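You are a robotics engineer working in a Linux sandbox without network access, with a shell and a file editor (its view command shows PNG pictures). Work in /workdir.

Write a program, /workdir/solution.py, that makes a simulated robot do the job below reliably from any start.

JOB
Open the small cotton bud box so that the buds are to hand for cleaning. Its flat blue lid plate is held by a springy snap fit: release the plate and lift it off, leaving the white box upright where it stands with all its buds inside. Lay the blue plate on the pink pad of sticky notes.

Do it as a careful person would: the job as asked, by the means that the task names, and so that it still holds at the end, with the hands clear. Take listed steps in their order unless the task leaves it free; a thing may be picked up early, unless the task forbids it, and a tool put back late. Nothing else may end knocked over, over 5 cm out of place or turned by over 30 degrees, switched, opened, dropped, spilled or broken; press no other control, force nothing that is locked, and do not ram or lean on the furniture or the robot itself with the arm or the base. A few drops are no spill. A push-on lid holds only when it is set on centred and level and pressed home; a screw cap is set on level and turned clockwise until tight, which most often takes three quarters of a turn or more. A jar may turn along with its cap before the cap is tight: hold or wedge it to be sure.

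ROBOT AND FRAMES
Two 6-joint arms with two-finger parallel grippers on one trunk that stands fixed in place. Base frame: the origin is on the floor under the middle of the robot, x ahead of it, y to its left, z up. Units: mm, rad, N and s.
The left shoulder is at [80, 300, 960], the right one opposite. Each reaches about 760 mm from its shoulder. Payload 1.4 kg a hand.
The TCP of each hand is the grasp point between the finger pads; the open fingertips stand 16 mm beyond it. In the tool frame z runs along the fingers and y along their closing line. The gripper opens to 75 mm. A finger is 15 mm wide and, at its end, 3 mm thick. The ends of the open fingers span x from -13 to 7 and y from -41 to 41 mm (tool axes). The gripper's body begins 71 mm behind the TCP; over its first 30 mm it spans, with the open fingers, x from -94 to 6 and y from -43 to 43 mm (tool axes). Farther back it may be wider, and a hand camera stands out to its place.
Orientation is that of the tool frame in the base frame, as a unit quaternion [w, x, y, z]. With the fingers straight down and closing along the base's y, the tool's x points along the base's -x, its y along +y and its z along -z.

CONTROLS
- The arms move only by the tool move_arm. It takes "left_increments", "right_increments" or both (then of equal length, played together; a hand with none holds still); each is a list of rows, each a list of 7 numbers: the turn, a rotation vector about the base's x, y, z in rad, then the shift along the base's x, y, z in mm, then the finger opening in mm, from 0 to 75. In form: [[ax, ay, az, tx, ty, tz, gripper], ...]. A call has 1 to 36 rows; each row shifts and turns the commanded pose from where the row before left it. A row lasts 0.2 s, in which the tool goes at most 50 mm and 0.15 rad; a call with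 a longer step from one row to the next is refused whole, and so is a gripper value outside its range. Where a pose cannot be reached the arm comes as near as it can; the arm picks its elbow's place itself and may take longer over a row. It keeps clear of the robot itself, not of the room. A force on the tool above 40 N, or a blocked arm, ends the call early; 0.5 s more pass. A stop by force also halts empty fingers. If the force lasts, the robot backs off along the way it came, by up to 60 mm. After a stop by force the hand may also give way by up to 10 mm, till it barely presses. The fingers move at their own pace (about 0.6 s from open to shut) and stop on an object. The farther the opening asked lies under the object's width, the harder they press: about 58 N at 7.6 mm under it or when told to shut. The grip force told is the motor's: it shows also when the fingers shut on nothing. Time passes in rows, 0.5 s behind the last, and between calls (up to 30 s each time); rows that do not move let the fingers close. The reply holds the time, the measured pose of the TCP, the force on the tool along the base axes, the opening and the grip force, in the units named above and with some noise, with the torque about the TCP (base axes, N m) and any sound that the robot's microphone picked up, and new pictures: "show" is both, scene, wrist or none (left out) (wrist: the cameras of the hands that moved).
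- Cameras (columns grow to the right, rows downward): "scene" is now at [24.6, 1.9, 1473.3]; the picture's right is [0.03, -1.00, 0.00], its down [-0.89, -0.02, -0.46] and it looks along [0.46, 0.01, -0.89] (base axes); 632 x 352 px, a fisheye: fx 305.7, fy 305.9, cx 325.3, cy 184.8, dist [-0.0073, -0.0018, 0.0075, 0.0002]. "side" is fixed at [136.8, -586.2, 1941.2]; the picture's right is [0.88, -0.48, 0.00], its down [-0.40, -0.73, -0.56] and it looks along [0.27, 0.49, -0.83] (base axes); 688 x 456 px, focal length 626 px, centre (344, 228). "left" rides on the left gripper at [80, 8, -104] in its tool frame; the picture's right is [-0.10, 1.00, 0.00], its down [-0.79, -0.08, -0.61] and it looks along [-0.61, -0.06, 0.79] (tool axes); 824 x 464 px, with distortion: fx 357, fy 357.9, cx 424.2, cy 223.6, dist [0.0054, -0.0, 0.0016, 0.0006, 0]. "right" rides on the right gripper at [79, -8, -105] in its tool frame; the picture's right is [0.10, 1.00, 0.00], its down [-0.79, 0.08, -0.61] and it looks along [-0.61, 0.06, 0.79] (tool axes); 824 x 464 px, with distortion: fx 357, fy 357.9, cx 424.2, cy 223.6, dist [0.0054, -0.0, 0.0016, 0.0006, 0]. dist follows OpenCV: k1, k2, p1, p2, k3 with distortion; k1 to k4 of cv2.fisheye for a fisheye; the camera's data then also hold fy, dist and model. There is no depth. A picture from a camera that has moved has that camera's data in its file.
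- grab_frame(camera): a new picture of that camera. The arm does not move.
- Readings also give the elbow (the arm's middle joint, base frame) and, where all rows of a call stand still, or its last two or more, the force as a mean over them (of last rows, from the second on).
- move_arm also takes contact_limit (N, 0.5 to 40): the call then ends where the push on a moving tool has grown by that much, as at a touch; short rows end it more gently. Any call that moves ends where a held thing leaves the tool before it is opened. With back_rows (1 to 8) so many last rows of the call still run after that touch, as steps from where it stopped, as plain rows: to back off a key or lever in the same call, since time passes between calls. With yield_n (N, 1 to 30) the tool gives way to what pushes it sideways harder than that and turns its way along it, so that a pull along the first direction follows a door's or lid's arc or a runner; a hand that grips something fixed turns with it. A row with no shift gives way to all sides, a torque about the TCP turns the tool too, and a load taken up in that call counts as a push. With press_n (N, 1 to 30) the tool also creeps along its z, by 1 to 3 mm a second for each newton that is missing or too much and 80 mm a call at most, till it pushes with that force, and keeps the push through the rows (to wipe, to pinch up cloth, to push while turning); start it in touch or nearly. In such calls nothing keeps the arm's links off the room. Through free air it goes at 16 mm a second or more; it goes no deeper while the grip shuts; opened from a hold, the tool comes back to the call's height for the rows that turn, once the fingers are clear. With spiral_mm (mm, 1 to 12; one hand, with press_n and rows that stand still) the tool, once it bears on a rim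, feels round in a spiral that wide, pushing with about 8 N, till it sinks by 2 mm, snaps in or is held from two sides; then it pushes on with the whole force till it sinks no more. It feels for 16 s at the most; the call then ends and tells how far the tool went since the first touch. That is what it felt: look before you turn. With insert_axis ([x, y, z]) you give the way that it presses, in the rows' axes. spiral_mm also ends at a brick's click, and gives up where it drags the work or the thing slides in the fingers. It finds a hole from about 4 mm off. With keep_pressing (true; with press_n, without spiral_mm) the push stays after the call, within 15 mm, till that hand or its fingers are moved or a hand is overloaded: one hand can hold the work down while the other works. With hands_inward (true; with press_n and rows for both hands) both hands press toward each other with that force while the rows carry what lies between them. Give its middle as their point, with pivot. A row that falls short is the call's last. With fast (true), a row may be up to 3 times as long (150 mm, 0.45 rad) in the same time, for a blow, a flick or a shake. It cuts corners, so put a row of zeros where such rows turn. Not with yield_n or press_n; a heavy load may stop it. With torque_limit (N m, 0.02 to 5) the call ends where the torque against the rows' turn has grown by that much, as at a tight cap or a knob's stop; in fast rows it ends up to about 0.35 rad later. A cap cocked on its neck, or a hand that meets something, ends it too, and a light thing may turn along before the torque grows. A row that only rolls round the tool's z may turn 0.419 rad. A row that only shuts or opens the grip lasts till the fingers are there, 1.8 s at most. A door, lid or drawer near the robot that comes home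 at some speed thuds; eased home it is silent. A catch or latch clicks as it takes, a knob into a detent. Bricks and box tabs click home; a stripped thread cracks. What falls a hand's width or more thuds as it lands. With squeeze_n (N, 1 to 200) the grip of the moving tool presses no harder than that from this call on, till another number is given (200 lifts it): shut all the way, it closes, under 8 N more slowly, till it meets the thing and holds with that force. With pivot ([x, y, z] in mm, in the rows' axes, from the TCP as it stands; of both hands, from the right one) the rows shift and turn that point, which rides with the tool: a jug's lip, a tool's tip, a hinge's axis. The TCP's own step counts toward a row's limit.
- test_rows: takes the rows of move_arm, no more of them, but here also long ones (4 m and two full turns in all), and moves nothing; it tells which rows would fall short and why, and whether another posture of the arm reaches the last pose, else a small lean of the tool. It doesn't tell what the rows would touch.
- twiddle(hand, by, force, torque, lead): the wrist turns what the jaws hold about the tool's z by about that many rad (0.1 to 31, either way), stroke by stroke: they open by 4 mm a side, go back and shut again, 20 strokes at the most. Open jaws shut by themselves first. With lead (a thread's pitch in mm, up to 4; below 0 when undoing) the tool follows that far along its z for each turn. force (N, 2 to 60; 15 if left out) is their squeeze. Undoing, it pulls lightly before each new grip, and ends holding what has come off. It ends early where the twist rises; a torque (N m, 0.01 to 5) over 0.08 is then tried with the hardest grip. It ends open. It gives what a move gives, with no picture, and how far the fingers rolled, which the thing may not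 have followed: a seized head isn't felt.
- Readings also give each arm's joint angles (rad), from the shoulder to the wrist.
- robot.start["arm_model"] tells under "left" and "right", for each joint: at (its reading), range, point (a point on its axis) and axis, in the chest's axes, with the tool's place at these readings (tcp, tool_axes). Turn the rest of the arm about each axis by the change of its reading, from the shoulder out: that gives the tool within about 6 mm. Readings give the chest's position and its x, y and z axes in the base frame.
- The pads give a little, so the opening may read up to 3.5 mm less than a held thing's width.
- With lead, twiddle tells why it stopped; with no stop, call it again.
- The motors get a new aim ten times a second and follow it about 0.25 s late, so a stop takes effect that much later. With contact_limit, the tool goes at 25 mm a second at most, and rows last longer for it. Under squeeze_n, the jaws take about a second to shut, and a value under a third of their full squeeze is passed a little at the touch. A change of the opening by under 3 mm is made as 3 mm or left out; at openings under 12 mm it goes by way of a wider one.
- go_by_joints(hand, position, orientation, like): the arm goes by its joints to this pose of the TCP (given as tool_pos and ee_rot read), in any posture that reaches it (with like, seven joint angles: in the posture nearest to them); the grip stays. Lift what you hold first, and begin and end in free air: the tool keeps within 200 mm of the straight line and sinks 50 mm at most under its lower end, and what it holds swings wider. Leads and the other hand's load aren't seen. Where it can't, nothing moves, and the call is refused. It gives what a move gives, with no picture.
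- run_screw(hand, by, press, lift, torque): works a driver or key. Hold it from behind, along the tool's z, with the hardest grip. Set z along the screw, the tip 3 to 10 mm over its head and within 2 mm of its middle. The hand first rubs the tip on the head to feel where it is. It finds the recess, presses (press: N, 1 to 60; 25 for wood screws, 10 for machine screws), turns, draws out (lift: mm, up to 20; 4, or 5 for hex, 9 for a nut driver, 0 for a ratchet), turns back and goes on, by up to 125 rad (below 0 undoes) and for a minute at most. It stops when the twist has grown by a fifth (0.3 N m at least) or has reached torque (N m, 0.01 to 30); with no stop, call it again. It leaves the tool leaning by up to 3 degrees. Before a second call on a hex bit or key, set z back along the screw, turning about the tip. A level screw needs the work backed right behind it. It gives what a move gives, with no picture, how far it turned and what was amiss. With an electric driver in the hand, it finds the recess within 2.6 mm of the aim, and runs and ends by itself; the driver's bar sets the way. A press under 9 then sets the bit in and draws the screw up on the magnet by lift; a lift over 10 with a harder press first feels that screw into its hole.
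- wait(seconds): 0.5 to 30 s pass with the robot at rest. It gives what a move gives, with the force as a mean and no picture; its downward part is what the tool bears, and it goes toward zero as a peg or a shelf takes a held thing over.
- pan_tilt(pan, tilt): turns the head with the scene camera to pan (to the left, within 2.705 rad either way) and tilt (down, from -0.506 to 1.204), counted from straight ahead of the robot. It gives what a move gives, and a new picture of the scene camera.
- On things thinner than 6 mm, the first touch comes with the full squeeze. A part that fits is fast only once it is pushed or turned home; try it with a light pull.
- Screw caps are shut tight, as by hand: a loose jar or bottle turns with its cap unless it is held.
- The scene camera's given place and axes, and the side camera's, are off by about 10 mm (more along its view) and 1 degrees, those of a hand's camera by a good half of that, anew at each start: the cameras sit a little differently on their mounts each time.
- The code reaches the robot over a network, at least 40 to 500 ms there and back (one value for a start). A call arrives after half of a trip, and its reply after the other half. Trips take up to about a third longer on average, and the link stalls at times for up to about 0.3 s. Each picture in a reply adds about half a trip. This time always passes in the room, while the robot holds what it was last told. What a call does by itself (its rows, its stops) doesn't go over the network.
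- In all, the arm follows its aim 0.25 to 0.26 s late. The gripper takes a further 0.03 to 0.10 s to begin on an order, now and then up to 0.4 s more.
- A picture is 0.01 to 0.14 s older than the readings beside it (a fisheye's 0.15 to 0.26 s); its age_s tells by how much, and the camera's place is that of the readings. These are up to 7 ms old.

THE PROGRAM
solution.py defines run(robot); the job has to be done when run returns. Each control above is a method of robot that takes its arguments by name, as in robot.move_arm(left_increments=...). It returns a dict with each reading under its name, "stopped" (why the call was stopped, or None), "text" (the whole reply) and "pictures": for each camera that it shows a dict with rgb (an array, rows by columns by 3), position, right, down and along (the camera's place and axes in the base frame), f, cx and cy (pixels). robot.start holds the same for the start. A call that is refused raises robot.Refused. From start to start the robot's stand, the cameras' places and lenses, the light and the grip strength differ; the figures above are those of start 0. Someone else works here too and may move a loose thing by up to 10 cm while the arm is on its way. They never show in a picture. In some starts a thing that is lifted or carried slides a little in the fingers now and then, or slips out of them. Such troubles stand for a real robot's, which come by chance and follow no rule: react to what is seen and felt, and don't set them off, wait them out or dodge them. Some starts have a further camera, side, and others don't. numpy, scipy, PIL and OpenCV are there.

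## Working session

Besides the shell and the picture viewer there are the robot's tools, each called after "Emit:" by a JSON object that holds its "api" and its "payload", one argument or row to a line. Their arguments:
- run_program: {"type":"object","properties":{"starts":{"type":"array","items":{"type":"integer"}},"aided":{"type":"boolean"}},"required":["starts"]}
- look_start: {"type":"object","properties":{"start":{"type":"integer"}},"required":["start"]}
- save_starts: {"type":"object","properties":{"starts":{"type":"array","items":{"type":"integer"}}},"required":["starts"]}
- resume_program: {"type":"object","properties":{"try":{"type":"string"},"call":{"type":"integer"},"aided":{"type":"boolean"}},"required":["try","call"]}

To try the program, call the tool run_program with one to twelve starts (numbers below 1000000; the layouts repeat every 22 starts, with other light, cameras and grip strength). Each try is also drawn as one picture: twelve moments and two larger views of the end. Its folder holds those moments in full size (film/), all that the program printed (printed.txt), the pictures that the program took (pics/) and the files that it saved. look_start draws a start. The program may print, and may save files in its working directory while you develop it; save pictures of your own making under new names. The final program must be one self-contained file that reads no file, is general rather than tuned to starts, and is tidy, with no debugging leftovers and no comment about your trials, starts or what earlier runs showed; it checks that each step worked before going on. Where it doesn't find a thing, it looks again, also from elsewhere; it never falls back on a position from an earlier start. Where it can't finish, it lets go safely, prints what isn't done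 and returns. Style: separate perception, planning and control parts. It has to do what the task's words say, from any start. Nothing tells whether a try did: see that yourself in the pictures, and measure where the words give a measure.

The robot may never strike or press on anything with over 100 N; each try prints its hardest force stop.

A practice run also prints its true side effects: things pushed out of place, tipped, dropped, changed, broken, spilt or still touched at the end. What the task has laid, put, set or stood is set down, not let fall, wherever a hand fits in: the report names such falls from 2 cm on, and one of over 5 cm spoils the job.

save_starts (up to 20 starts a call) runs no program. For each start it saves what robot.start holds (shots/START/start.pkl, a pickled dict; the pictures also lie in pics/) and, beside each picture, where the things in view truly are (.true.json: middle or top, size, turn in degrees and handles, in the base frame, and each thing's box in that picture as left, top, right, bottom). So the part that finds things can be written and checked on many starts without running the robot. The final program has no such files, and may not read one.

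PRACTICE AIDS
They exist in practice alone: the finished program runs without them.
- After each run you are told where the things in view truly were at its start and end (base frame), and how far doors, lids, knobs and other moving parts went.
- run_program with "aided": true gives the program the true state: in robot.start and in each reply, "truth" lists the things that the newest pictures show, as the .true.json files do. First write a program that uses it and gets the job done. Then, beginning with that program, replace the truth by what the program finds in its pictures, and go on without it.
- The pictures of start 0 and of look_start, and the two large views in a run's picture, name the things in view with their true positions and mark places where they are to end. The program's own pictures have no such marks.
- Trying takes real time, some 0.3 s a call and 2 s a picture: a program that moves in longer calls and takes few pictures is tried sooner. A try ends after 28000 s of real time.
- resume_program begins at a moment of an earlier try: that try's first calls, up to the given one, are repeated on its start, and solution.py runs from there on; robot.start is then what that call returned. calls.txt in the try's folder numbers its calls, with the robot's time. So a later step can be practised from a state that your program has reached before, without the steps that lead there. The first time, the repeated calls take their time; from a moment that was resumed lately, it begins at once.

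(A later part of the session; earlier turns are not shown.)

View /workdir/m0.png

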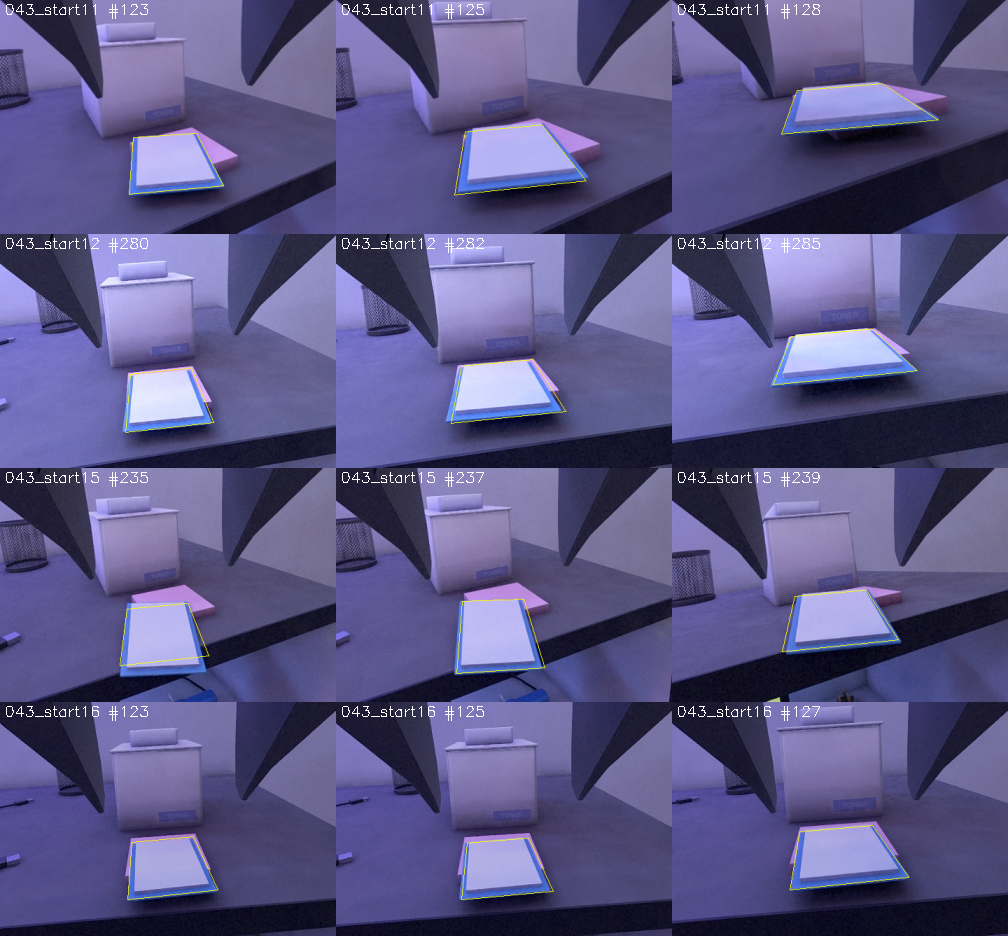

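```bash
cd /workdir && ls && cat mk.sh && wc -l src/*.py && cat src/a_geom.py src/b_perc.py
```

```text
an1.py
body.py
crop.py
devlib.py
geo.py
kin.py
lg.sh
list.py
m0.png
m1.png
mk.sh
mont.py
old
pics
pnp.py
runs
shots
solution.py
src
start0
t1.py
t10.py
t11.py
t12.py
t13.py
t14.py
t15.py
t16.py
t17.py
t18.py
t19.py
t2.py
t20.py
t21.py
t22.py
t23.py
t24.py
t25.py
t26.py
t27.py
t3.py
t4.py
t5.py
t6.py
t7.py
t8.py
t9.py
vis.py
# mk.sh [verbosity | final]
cd /workdir; cat src/a_geom.py src/b_perc.py src/c_arm.py src/d_plan.py src/e_job.py > solution.py
if [ "$1" != final ]; then sed "s/VERBOSE/${1:-1}/" src/z_dev.py >> solution.py; [ -n "$2" ] && cat $2 >> solution.py; fi
python -c "import ast;ast.parse(open('solution.py').read());import solution"
   83 src/a_geom.py
  294 src/b_perc.py
  178 src/c_arm.py
  100 src/d_plan.py
  325 src/e_job.py
   56 src/x_drop.py
   73 src/z_dev.py
 1109 total
"""Opens the cotton bud box and lays its blue lid plate on the pink pad.

One hand (the holder) grips the box by its walls, just under the plate. The other (the prier) sets its shut
fingers against a long wall and opens them, so that the upper one lifts the plate's brim out of the snap fit
and props it up. The holder then takes the plate by its edges and lays it on the pad.
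"""
from collections import namedtuple

import cv2
import numpy as np
from scipy.ndimage import map_coordinates
from scipy.optimize import least_squares
from scipy.spatial.transform import Rotation


class Setback(Exception):
    """A step did not work."""


# ---------------------------------------------------------------- geometry
# Poses are 4 x 4 matrices; lengths are in mm. A thing's frame lies in the middle of its top face,
# with x along its length, away from the robot.

LEVEL_TOOL = np.array([[0., 0., 1.], [0., 1., 0.], [-1., 0., 0.]])  # fingers ahead, camera below
FINGERTIP = np.array([5.0, 0.0, 16.0])  # midway between the fingers' corners on the camera's side (tool frame)
TIP_THICKNESS = 2.6
OPEN = 75.0


def pose(position=(0, 0, 0), rotation=np.eye(3)):
    result = np.eye(4)
    result[:3, :3], result[:3, 3] = rotation, position
    return result


def turn(vector):
    return Rotation.from_rotvec(vector).as_matrix()


def turn_between(start, end):
    """Rotation vector, in the outer frame, that leads from one pose to another."""
    return Rotation.from_matrix(end[:3, :3] @ start[:3, :3].T).as_rotvec()


def apply(frame, points):
    return np.asarray(points, float) @ frame[:3, :3].T + frame[:3, 3]


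def within(frame, points):
    """Points of the outer frame, as seen from a pose."""
    return (np.asarray(points, float) - frame[:3, 3]) @ frame[:3, :3]


def nudged(frame, shift=(0, 0, 0), spin=(0, 0, 0)):
    """The pose shifted along, and turned in place about, the outer frame's axes."""
    return pose(frame[:3, 3] + shift, turn(spin) @ frame[:3, :3])


def swung(frame, rotation, centre):
    """The pose turned about a point of the outer frame."""
    return pose(centre + rotation @ (frame[:3, 3] - centre), rotation @ frame[:3, :3])


def levelled(frame):
    return pose(frame[:3, 3], turn([0, 0, np.arctan2(frame[1, 0], frame[0, 0])]))


def distance(first, second):
    return np.linalg.norm(first[:3, 3] - second[:3, 3])


def tip_pose(position, pitch, yaw=0.0, roll=0.0):
    """Tool pose with the fingertips at a place. Degrees: pitch below the level, yaw to the left, roll."""
    axes = Rotation.from_euler("ZYX", [yaw, pitch, roll], degrees=True).as_matrix() @ LEVEL_TOOL
    return pose(position - axes @ FINGERTIP, axes)


def block_corners(size):
    length, width, height = size
    return np.array([(a * length / 2, b * width / 2, z) for z in (0, -height)
                     for a, b in ((-1, -1), (1, -1), (1, 1), (-1, 1))])


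# -------------------------------------------------------------- perception

class View:
    """A picture with its camera model; `correction` leads from the camera's given pose to its true one."""

    def __init__(self, picture, correction=np.eye(4)):
        self.rgb = picture["rgb"].astype(np.float32)
        self.light = cv2.GaussianBlur(self.rgb.mean(2), (0, 0), 0.7)
        self.cast = np.median((self.rgb[..., 1] + 12) / (self.rgb[..., 0] + 12))  # usual green over red
        axes = np.array([picture["right"], picture["down"], picture["along"]], float).T
        self.pose = correction @ pose(picture["position"], Rotation.from_matrix(axes).as_matrix())
        self.eye = self.pose[:3, 3]
        self.matrix = np.array([[picture["f"], 0, picture["cx"]],
                                [0, picture.get("fy", picture["f"]), picture["cy"]], [0, 0, 1]], float)
        self.dist = np.array(picture.get("dist", np.zeros(5)), float)
        self.lens = cv2.fisheye if picture.get("model") == "fisheye" else cv2

    def project(self, points):
        local = within(self.pose, np.atleast_2d(points))[None]
        return self.lens.projectPoints(local, np.zeros(3), np.zeros(3), self.matrix, self.dist)[0].reshape(-1, 2)

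    def rays(self, pixels):
        """Directions through these pixels, scaled to a depth of one."""
        flat = self.lens.undistortPoints(np.array(pixels, float).reshape(1, -1, 2), self.matrix, self.dist)
        return np.insert(flat.reshape(-1, 2), 2, 1, axis=1) @ self.pose[:3, :3].T

    def shows(self, pixels):
        """Which of these pixels lie clear of the picture's border."""
        return np.all((pixels > 3) & (pixels < np.array(self.light.shape[::-1]) - 4), axis=-1)

    def blueness(self):
        """Log of green over red, counted from the picture's cast; about 0.5 on the lid, in light or shade."""
        return np.log((self.rgb[..., 1] + 12) / (self.rgb[..., 0] + 12) / self.cast)

    def pinkness(self):
        """The reverse; about 0.3 on the pad."""
        return -self.blueness()


Thing = namedtuple("Thing", "name size colour level")
LID = Thing("blue plate", (92.0, 68.0, 1.5), View.blueness, 0.2)
PAD = Thing("pink pad", (76.0, 76.0, 10.0), View.pinkness, 0.18)
LID_FRONT, LID_SIDE = -LID.size[0] / 2, LID.size[1] / 2
LID_HEIGHT = 4.5   # with the plug under the plate
BOX_HEIGHT = 24.0  # with the lid on
BOX_WIDTH = 66.0
WORK_SPACE = np.array([[300, -550, 680], [950, 550, 1080]])


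def sample(image, pixels):
    return map_coordinates(image, [pixels[..., 1], pixels[..., 0]], order=1, mode="nearest")


def patches(colour, level, least_area):
    """Pixel lists of the connected patches in which a colour map exceeds a level."""
    mask = (cv2.GaussianBlur(colour, (0, 0), 0.8) > level).astype(np.uint8)
    count, labels, stats, _ = cv2.connectedComponentsWithStats(mask)
    return [np.argwhere(labels == i)[:, ::-1].astype(float) for i in range(1, count)
            if stats[i, cv2.CC_STAT_AREA] >= least_area]


def trimmed(view, pixels):
    """A patch with its blurred border redrawn half way between its own colour and that of its surroundings."""
    mask = np.zeros(view.light.shape, np.uint8)
    mask[tuple(np.int32(pixels).T[::-1])] = 1
    near, far = (cv2.dilate(mask, np.ones((size, size))) > 0 for size in (3, 7))
    inside, outside = np.median(view.rgb[mask > 0], axis=0), np.median(view.rgb[far & ~near], axis=0)
    return np.argwhere(near & ((view.rgb - (inside + outside) / 2) @ (inside - outside) > 0))[:, ::-1].astype(float)


def spot(view, thing):
    """Rough pose of a level thing anywhere in a view from above, or None. Its size tells its distance."""
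    colour, (length, width, _) = thing.colour(view), thing.size
    found = []
    for patch in patches(colour, thing.level, 80):
        pixels = trimmed(view, patch)
        if len(pixels) < 60:
            continue
        rays = view.rays(pixels)
        if rays[:, 2].max() > -0.1 or not view.shows(pixels).all():
            continue
        flat = np.float32(1000 * rays[:, :2] / -rays[:, 2:])
        middle, sides, angle = cv2.minAreaRect(flat)
        if sides[0] < sides[1]:
            sides, angle = sides[::-1], angle + 90
        solid = len(pixels) / (cv2.contourArea(cv2.convexHull(np.float32(pixels))) + 1)
        square = cv2.contourArea(cv2.convexHull(flat)) / (sides[0] * sides[1] + 1e-6)
        stretch = abs(np.log(sides[0] / (sides[1] + 1e-6) * width / length))
        if solid < 0.7 or square < 0.8 or stretch > 0.3:
            continue
        period = 90 if length == width else 180
        yaw = np.radians((angle + period / 2) % period - period / 2)
        place = view.eye + np.sqrt(length * width / (sides[0] * sides[1])) * np.r_[middle, -1000]
        if np.all((WORK_SPACE[0] < place) & (place < WORK_SPACE[1])):
            found.append((square - stretch + np.median(sample(colour, pixels)), pose(place, turn([0, 0, yaw]))))
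    return max(found, key=lambda entry: entry[0])[1] if found else None


def varied(guess, view, change):
    """A thing's pose when the camera is off by a turn (rad) and the thing's place by a shift."""
    return nudged(swung(guess, turn(change[:3]), view.eye), change[3:])


def visible_corners(view, frame, size):
    """Corners of those faces of a block that face the camera, save its underside."""
    eye, corners = within(frame, view.eye), block_corners(size)
    facing = (corners[:, :2] * np.sign(eye[:2]) > 0) & (np.abs(eye[:2]) > np.array(size[:2]) / 2)
    keep = facing.any(1) | ((corners[:, 2] == 0) & (eye[2] > 0))
    return corners[keep] if keep.any() else corners


def fit_extent(view, pixels, size, guess, spread):
    """Change of a block's pose that makes it reach as far as a patch in all directions, and the misfit in pixels."""
    angles = np.linspace(0, 2 * np.pi, 24, endpoint=False)
    directions = np.array([np.cos(angles), np.sin(angles)])
    extent = (pixels @ directions).max(0) + 0.5
    cut_off = ~view.shows(pixels[(pixels @ directions).argmax(0)])

    def misfit(change):
        frame = varied(guess, view, change)
        beyond = (view.project(apply(frame, visible_corners(view, frame, size))) @ directions).max(0) - extent
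        return np.where(cut_off, np.minimum(beyond, 0), beyond)

    change = least_squares(lambda c: np.r_[misfit(c), c / spread], np.zeros(6), x_scale=spread).x
    return change, np.sqrt(np.mean(misfit(change) ** 2))


def outline_samples(view, frame, size):
    """Points (block frame) along a block's outline in the picture, with their outward normals and weights."""
    corners = visible_corners(view, frame, size)
    pixels = view.project(apply(frame, corners))
    hull = cv2.convexHull(pixels.astype(np.float32), returnPoints=False).ravel()
    points, normals, weights = [], [], []
    for a, b in zip(hull, np.roll(hull, -1)):
        along = pixels[b] - pixels[a]
        length = np.linalg.norm(along)
        if not 1.5 < length < 2000:
            continue
        normal = np.array([along[1], -along[0]]) / length
        normal *= np.sign(normal @ (pixels[a] - pixels.mean(0)))
        for part in np.linspace(3 / length, 1 - 3 / length, int(length / 3)) if length > 12 else [0.5]:
            points.append(corners[a] + part * (corners[b] - corners[a]))
            normals.append(normal)
            weights.append(1.0 if length > 12 else 2.5)
    return np.array(points), np.array(normals), np.array(weights)


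def fit_outline(view, colour, thing, guess, change, spread):
    """Refines a change of pose on the colour edges round a thing. Also gives the share of its outline found."""
    layers = [cv2.GaussianBlur(layer, (0, 0), 0.7) for layer in (colour, view.rgb[..., 0].copy(), view.rgb[..., 2].copy())]
    dark = 0.3 * np.median(view.light)
    for reach in (5.0, 3.5, 2.5, 2.5):
        frame = varied(guess, view, change)
        points, normals, weights = outline_samples(view, frame, thing.size)
        if len(points) < 10:
            return change, 0.0
        pixels = view.project(apply(frame, points))
        steps = np.arange(-reach, reach + 0.01, 0.25)
        lines = pixels[:, None] + steps[None, :, None] * normals[:, None]
        fall, red, blue = (sample(layer, lines - 1.5 * normals[:, None]) - sample(layer, lines + 1.5 * normals[:, None])
                           for layer in layers)
        strength = np.sqrt(np.clip(fall, 0, None)) * np.hypot(red, blue)
        crest = np.clip(strength - 0.6 * strength.max(1, keepdims=True), 0, None) + 1e-9
        edges = pixels + normals * ((crest * steps).sum(1) / crest.sum(1))[:, None]
        behind_finger = sample(view.light, pixels + 5 * normals) < dark
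        good = (fall.max(1) > 0.6 * thing.level) & ~behind_finger & view.shows(pixels)
        if good.sum() < 10:
            return change, 0.0

        def misfit(c):
            return ((view.project(apply(varied(guess, view, c), points[good])) - edges[good]) * normals[good]).sum(1)

        def cost(c):
            error = misfit(c)
            return np.r_[weights[good] * error / np.sqrt(1 + np.abs(error) / 0.7), c / spread]

        change = least_squares(cost, change, x_scale=spread).x
    return change, np.sum(np.abs(misfit(change)) < 1.0) / len(points)


def locate(view, thing, guess, degrees, millimetres):
    """Pose of a thing that is expected within so much of a guess, or None."""
    colour = thing.colour(view)
    spread = np.r_[np.radians(np.broadcast_to(degrees, 3)), np.full(3, millimetres)]
    span = np.ptp(view.project(apply(guess, block_corners(thing.size))), axis=0).max()
    best, best_share = None, 0.55
    for pixels in patches(colour, thing.level, span):
        if not 0.45 * span < np.ptp(pixels, axis=0).max() < 2.2 * span:
            continue
        change, error = fit_extent(view, pixels, thing.size, guess, spread)
        if error < 2 + 0.04 * span:
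            change, share = fit_outline(view, colour, thing, guess, change, spread)
            if share > best_share:
                best, best_share = varied(guess, view, change), share
    return best


def strip_length(blue, red):
    """How many samples of a profile, taken outward, lie on the lid. A bright ground shows its end best in red."""
    end = np.argmax(np.cumsum(blue - 0.35 * np.median(blue[:len(blue) // 2])))
    near = red[max(end - 10, 0):end + 15]
    if near[-1] > 2 * near[0]:
        end += np.argmax(near > (near[0] + near[-1]) / 2) - 10.5
    return end


def front_corners(view, pixels):
    """The two ends of the lid's top front edge in a patch that shows the lid from below, or None."""
    columns = np.unique(pixels[:, 0])
    upper = np.array([pixels[pixels[:, 0] == column, 1].max() for column in columns])  # the camera hangs upside down
    keep = np.ones(len(columns), bool)
    for _ in range(4):
        line = np.polyfit(columns[keep], upper[keep], 1)
        error = np.abs(np.polyval(line, columns) - upper)
        keep = error <= max(np.percentile(error, 70), 1.0)
    if np.median(error) > 1:
        return None

    def profile(image, places, offsets):
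        return sample(image, np.stack(np.broadcast_arrays(places, np.polyval(line, places) + offsets[:, None]), axis=-1))

    red, blue = view.rgb[..., 0], view.blueness()
    offsets = np.arange(-3, 3.01, 0.25)
    rise = np.median(profile(red, columns, offsets + 0.75) - profile(red, columns, offsets - 0.75), axis=1)
    line[1] += np.average(offsets, weights=np.clip(rise - 0.6 * rise.max(), 0, None) + 1e-9)
    middle, face, ends = columns.mean(), np.arange(-2.5, -0.9, 0.5), []
    for step in (-0.25, 0.25):
        places = middle + step * np.arange(3 * len(columns))
        ends.append(middle + step * strip_length(profile(blue, places, face).mean(0), profile(red, places, face).mean(0)))
    return np.column_stack([ends, np.polyval(line, ends)])


def front_edge(view, guess, leeway):
    """The lid's pose, with its place and roll measured from its front edge; None if it is not near the guess."""
    ends = np.array([[LID_FRONT, side * LID_SIDE, 0] for side in (-1, 1)])
    span = np.ptp(view.project(apply(guess, ends))[:, 0])
    ahead = guess[:3, 0]
    streaked = cv2.blur(view.blueness(), (7, 1))
    for pixels in sorted(patches(streaked, 0.75 * LID.level, span), key=len, reverse=True):
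        corners = front_corners(view, pixels) if 0.7 * span < np.ptp(pixels[:, 0]) < 1.5 * span else None
        if corners is None:
            continue
        rays = view.rays(corners)
        rays /= (rays @ ahead)[:, None]
        across = rays[1] - rays[0]
        middle = view.eye + rays.mean(0) * LID.size[1] / (np.linalg.norm(across) + 1e-9)
        if np.linalg.norm(middle - apply(guess, ends.mean(0))) < leeway:
            across *= np.sign(across @ guess[:3, 1]) / np.linalg.norm(across)
            axes = np.column_stack([ahead, across, np.cross(ahead, across)])
            return pose(middle - axes @ ends.mean(0), axes)
    return None


def under_front_edge(view, colour, lid, depths):
    """A colour map along the lid's front edge, one row for each depth under it."""
    return np.array([sample(colour, view.project(apply(lid, [(LID_FRONT, y, -depth) for y in range(-24, 25, 2)])))
                     for depth in depths])


def underside_shows(view, lid):
    """Whether the blue underside of the brim is seen from below, rather than the box's white wall."""
    return np.median(under_front_edge(view, view.blueness(), lid, [2.5])) > 0.4 * LID.level


def pad_shows(view, lid):
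    """Whether the pad is seen right under the front edge of a lid at this pose."""
    pink = under_front_edge(view, view.pinkness(), lid, range(2, 22)) > PAD.level
    return np.sum(pink.mean(1) > 0.8) >= 3


def camera_shift(view, tool, opening):
    """How far a hand camera sits from its given place (tool axes), told by where it sees the fingertips."""
    half = np.array([0, (opening + TIP_THICKNESS) / 2, 0])
    rays = []
    for tip in (FINGERTIP - half, FINGERTIP + half):
        expected, root = view.project(apply(tool, [tip, tip - [8, 0, 30]]))
        outward = (expected - root) / np.linalg.norm(expected - root)
        corner = np.int32(expected) - 55
        window = view.light[corner[1]:corner[1] + 110, corner[0]:corner[0] + 110]
        finger, behind = np.percentile(window, [3, 70])
        dark = patches(-window, -(finger + behind) / 2, 150)
        if behind < 1.6 * finger or not dark:
            return None
        pixels = max(dark, key=len) + corner
        reach = pixels @ outward
        end = pixels[reach > reach.max() - 2.0]
        if np.ptp(end, axis=0).max() > 14:
            return None
        rays.append(view.rays([end.mean(0) + 1.2 * outward])[0] @ tool[:3, :3])
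    depths = np.linalg.lstsq(np.column_stack([-rays[0], rays[1]]), 2 * half, rcond=None)[0]
    shift = FINGERTIP - (depths[0] * rays[0] + depths[1] * rays[1]) / 2 - within(tool, view.eye)
    return shift if np.linalg.norm(shift) < 30 else None
```

```bash
cd /workdir && cat src/c_arm.py src/d_plan.py
```

```text
# ----------------------------------------------------------------- control

class Kinematics:
    """The six moving joints of one arm, from the robot's own model of it."""

    def __init__(self, start, hand):
        model = start["arm_model"][hand]
        self.used = [i for i, axis in enumerate(model["axis"]) if np.any(axis)]
        axes = np.array(model["axis"], float)[self.used]
        self.axes = axes / np.linalg.norm(axes, axis=1, keepdims=True)
        self.points = np.array(model["point"], float)[self.used]
        self.rest = np.array(model["at"], float)[self.used]
        self.low, self.high = np.array(model["range"], float)[self.used].T
        self.chest = pose(start["chest position"], np.array(start["chest axes"], float).T)
        self.tool = pose(model["tcp"], Rotation.from_matrix(np.array(model["tool_axes"]).T).as_matrix())

    def forward(self, angles):
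        """Tool pose and its Jacobian."""
        frame, axes, points = self.chest, [], []
        for axis, point, rotation in zip(self.axes, self.points, turn(self.axes * (angles - self.rest)[:, None])):
            axes.append(frame[:3, :3] @ axis)
            points.append(apply(frame, point))
            frame = frame @ pose(point - rotation @ point, rotation)
        frame = frame @ self.tool
        return frame, np.vstack([np.cross(axes, frame[:3, 3] - np.array(points)).T, np.array(axes).T])

    def inverse(self, target, angles):
        """Joint angles for a tool pose, sought from the given ones, and how far off they leave it."""
        scale = np.array([1, 1, 1, 200, 200, 200.0])
        for _ in range(40):
            frame, jacobian = self.forward(angles)
            error = scale * np.r_[target[:3, 3] - frame[:3, 3], turn_between(frame, target)]
            if np.linalg.norm(error) < 0.01:
                break
            jacobian = scale[:, None] * jacobian
            step = np.linalg.solve(jacobian.T @ jacobian + 4 * np.eye(6), jacobian.T @ error)
            angles = np.clip(angles + step * min(1, 0.3 / np.abs(step).max()), self.low, self.high)
        return angles, np.linalg.norm(error)


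class Link:
    """The robot, with its newest readings and all that its microphone has heard."""

    def __init__(self, robot):
        self.robot, self.reply, self.sounds = robot, robot.start, []

    def call(self, name, **arguments):
        try:
            self.reply = {**self.reply, "stopped": None, **getattr(self.robot, name)(**arguments)}
        except self.robot.Refused as refusal:
            raise Setback(f"{name} was refused ({refusal})") from None
        for line in self.reply["text"].splitlines():
            if line.startswith("heard:"):
                self.sounds += line.replace(",", " ").split()[1:]
        return self.reply

    def look_round(self, pan, tilt):
        self.call("pan_tilt", pan=pan, tilt=tilt)
        self.call("wait", seconds=0.5)
        return View(self.call("grab_frame", camera="scene")["pictures"]["scene"])


class Arm:
    """One arm with its gripper and camera.

    Each joint is commanded ahead by as much as its friction holds it back. The hand lies a few degrees from
    how it is read; `skew` holds that turn. Poses given to and by the methods are the hand's true ones.
    """

    FRICTION = np.array([4.5, 17.0, 11.0, 10.0, 7.0, 3.0]) / 1000  # rad
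    STIFFNESS = np.array([80.0, 80.0, 80.0, 10.0, 10.0, 10.0])     # N m / rad

    def __init__(self, link, hand):
        self.link, self.hand = link, hand
        self.side = 1 if hand == "left" else -1
        self.model = Kinematics(link.reply, hand)
        self.command = self.reading()
        self.opening = OPEN
        self.camera_shift = np.zeros(3)
        self.skew = np.eye(3)
        self.lag = np.array([-self.FRICTION, self.FRICTION])

    def read(self, name):
        return self.link.reply[f"{self.hand}_{name}"]

    def reading(self):
        w, x, y, z = self.read("ee_rot")
        return pose(self.read("tool_pos"), Rotation.from_quat([x, y, z, w]).as_matrix())

    def tip(self):
        return apply(self.reading(), FINGERTIP)

    def tool(self):
        return swung(self.reading(), self.skew, self.tip())

    def as_read(self, frame):
        return swung(frame, self.skew.T, apply(frame, FINGERTIP))

    def angles(self, reading):
        return self.model.inverse(reading, np.array(self.read("joint angles"))[self.model.used])[0]

    def look(self):
        picture = self.link.call("grab_frame", camera=self.hand)["pictures"][self.hand]
        return View(picture, self.tool() @ pose(self.camera_shift) @ np.linalg.inv(self.reading()))

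    def level_by(self, frame):
        """Learns the skew from a level thing that was just seen at this pose. Gives the thing's true pose."""
        rotation = levelled(frame)[:3, :3] @ frame[:3, :3].T
        self.skew = rotation @ self.skew
        return swung(frame, rotation, self.tip())

    def send(self, commands, **options):
        """Plays commanded poses, one a row."""
        rows, last = [], self.command
        for command in commands:
            spin, shift = turn_between(last, command), command[:3, 3] - last[:3, 3]
            parts = int(max(np.linalg.norm(spin) / 0.145, np.linalg.norm(shift) / 48)) + 1
            rows += [[*map(float, spin / parts), *map(float, shift / parts), self.opening]] * parts
            last = command
        for first in range(0, len(rows), 36):
            reply = self.link.call("move_arm", **{f"{self.hand}_increments": rows[first:first + 36]}, **options)
            if reply["stopped"]:
                self.command = self.reading()
                raise Setback(f"the {self.hand} arm was stopped ({reply['stopped']})")
        self.command = last

    def joint_path(self, target, step):
        """Joint angles along the straight way from where the tool is to a pose; None if it leaves the arm's reach."""
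        start, target = self.reading(), self.as_read(target)
        path = [self.angles(start)]
        shift, spin = target[:3, 3] - start[:3, 3], turn_between(start, target)
        count = int(max(np.linalg.norm(shift), 250 * np.linalg.norm(spin)) / step) + 1
        for part in np.arange(1, count + 1) / count:
            angles, error = self.model.inverse(nudged(start, part * shift, part * spin), path[-1])
            if error > 1:
                return None
            path.append(angles)

    def can_reach(self, target, spare=10.0):
        return self.joint_path(nudged(target, (spare, 0, 0)), 40) is not None

    def move(self, target, step=25.0, learn=False):
        """Straight to a pose, `step` mm a row. A move through free air can also tell how far the joints lag."""
        path = self.joint_path(target, step)
        if path is None:
            raise Setback(f"the {self.hand} hand cannot reach {np.round(target[:3, 3])}")
        side, commands = np.zeros(6), []
        for before, angles in zip(path, path[1:]):
            side = np.clip(side + (angles - before) / 0.0012, -1, 1)
            commands.append(self.model.forward(angles + self.lag.mean(0) + side * (self.lag[1] - self.lag[0]) / 2)[0])
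        self.send(commands + commands[-1:])
        if learn:
            angles = self.angles(self.reading())
            behind = self.angles(self.command) - angles
            for joint in np.flatnonzero((np.abs(side) == 1) & ((angles - path[0]) * side > 0.005)):
                index = int(side[joint] > 0)
                self.lag[index, joint] += np.clip(0.6 * (behind[joint] - self.lag[index, joint]), -0.006, 0.006)

    def slide(self, shift, step):
        """Shifts the command as it stands, so that a stroke goes on with the same lag and play in the joints."""
        count = int(np.linalg.norm(shift) / step) + 1
        self.send([nudged(self.command, np.multiply(shift, min(row / count, 1))) for row in range(1, count + 2)])

    def bear(self, target, force=(0, 0, 0), moment=(0, 0, 0)):
        """Commands a pose plus what makes the soft joints press there (N and N m, base axes)."""
        angles = self.angles(self.as_read(target))
        give = self.model.forward(angles)[1].T @ np.r_[np.array(force) / 1000, moment] / self.STIFFNESS
        start, end = self.angles(self.command), angles + self.lag.mean(0) + give
        self.send([self.model.forward(start + (end - start) * part)[0] for part in np.linspace(0, 1, 5)[1:]])

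    def grip(self, opening, squeeze=200, rows=1):
        """Sets the fingers; gives the opening that they come to."""
        self.opening = float(opening)
        self.send([self.command] * rows, squeeze_n=squeeze)
        return self.read("grip_width")


# ---------------------------------------------------------------- planning
# Places are those of the fingertips. Unless told otherwise, they are in the frame of the thing worked on.
# `side` is 1 for the left hand and -1 for the right one. Angles are in degrees.

ATTEMPTS = 4
HEAD_POSES = [(0.0, 0.85), (0.4, 0.85), (-0.4, 0.85), (0.0, 0.6), (0.0, 1.1)]  # pan and tilt, rad
LEAST_BOX_LEVEL = 65.0  # above the pad; the hand camera hangs under the level fingers

WALL_PITCH = 9.0
WALL_GRIP_X = LID_FRONT + 3.5  # the tapered fingers reach the walls and still pass under the plate's corners

PRY_X, PRY_Z = -2.0, -13.0
PRY_ANGLES = [(2, 54, 78), (2, 50, 76), (2, 46, 74), (2, 42, 70)]  # pitch, yaw and roll
PRY_FAR_VIEWS = [(-115, 10, 90), (-140, -10, 80), (-125, 50, 110)]
PRY_NEAR_VIEWS = [(-55, 20, 60), (-70, 10, 70), (-80, 30, 60)]
PRY_STEPS = [(5, 16), (9, 17), (13, 20), (17, 23), (21, 25)]  # an opening, and the one that props a plate freed by then
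PRELOAD = 2.5  # N

LIGHT_SQUEEZE, FIRM_SQUEEZE, PIVOT_SQUEEZE = 14, 45, 5  # N
LANDING_PITCH = 42.0  # keeps the hand camera above the desk

# A grasp of the plate by its long edges: the hand's pitch, where it first looks from, and its stroke.
# The one from the front stays short of where the prier props the plate.
Grasp = namedtuple("Grasp", "pitch lookout stroke")
FROM_FRONT = Grasp(16.0, (-66, 0, 26), [(-61, 0, 22), (-41, 0, 2), (-29, 0, -10)])
FROM_ABOVE = Grasp(46.0, (-45, 0, 45), [(-35, 0, 38), (-20, 0, 11), (-10, 0, -7)])


def choose_holder(lid):
    """The left hand holds, unless the box stands on the robot's right."""
    return "left" if lid[1, 3] > -40 else "right"


def rest_poses(side):
    """Base frame: the way up from the start, and poses aside of the work that show the fingertips against the wall."""
    way_up = tip_pose((421, 300 * side, 963), 70)
    return way_up, [tip_pose((574, 227 * side, 1071), pitch, yaw * side) for pitch, yaw in ((15, -10), (8, 5), (20, -20))]


def viewpoints(frame, places):
    """Poses from which the hand camera sees a thing, each turned towards it. A place is (back, aside, up, pitch)."""
    return [levelled(frame) @ tip_pose((-back, aside, up), pitch, -np.degrees(np.arctan2(aside, back + 130)))
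            for back, aside, up, pitch in places]


def far_views(frame):
    return viewpoints(frame, [(180, 0, 80, 42), (180, 0, 60, 35), (170, 50, 70, 38), (170, -50, 70, 38), (220, 0, 40, 28)])


def near_views(frame):
    return viewpoints(frame, [(115, 0, 55, 33), (125, 0, 55, 28), (125, 25, 55, 28), (125, -25, 55, 28)])


def steep_views(frame):
    return viewpoints(frame, [(80, 0, 80, 50), (110, 0, 115, 52), (80, 35, 85, 50), (80, -35, 85, 50), (90, 0, 70, 44)])


def rolled_views(prier, lid, places):
    """Like viewpoints, for the rolled hand of the prier. A place is (along the box, out from its middle, up)."""
    side = prier.side
    return [levelled(lid) @ tip_pose((x, out * side, z), 12, -52 * side, -75 * side) for x, out, z in places]


def wall_stroke(x):
    """Start, check and end of the way to the grip on the walls, which ends on the box's support."""
    return [(LID_FRONT - 30, 0, 10 - BOX_HEIGHT), (LID_FRONT - 5, 0, 2.5 - BOX_HEIGHT), (x, 0, -0.5 - BOX_HEIGHT)]


def pry_poses(prier, lid):
    """Gives the prier's pose for a place (along the box, out from its middle, up): the fingers lie one above
    the other and point as squarely at the long wall as the arm's reach allows."""
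    def poser(pitch, yaw, roll):
        return lambda x, out, z: tip_pose((x, out * prier.side, z), pitch, -yaw * prier.side, -roll * prier.side)

    for angles in PRY_ANGLES:
        if prier.can_reach(lid @ poser(*angles)(PRY_X, LID_SIDE - 4, PRY_Z)):
            return poser(*angles)
    raise Setback("the box's long wall is out of reach")


def choose_grip(arms, lid):
    """The arm, and the plate's pose from the end to be taken, for a plate that lies about."""
    ways = [(arm, end) for arm in arms for end in (lid, lid @ pose(rotation=turn([0, 0, np.pi])))]

    def awkwardness(way):
        arm, end = way
        return abs(arm.side * (np.arctan2(end[1, 0], end[0, 0]) - end[1, 3] / 400) + 0.7)

    for arm, end in sorted(ways, key=awkwardness):
        if awkwardness((arm, end)) < 1.5 and arm.can_reach(end @ tip_pose(FROM_ABOVE.stroke[-1], FROM_ABOVE.pitch)):
            return arm, end
    raise Setback("the plate lies out of reach")


def landing_arc(grasp, pitch):
    """The way down to the pad, on which the plate's lower end does not slide while it tips level."""
    x, tilt = grasp.stroke[-1][0], pitch - grasp.pitch
    reach = PAD.size[0] / 2 - x + 5
    angles = np.radians(np.linspace(1.25 * tilt + 4, 0, int(tilt / 10) + 2))
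    return np.column_stack([x - 2 + reach * (1 - np.cos(angles)), 0 * angles, reach * np.sin(angles) - 1])
```

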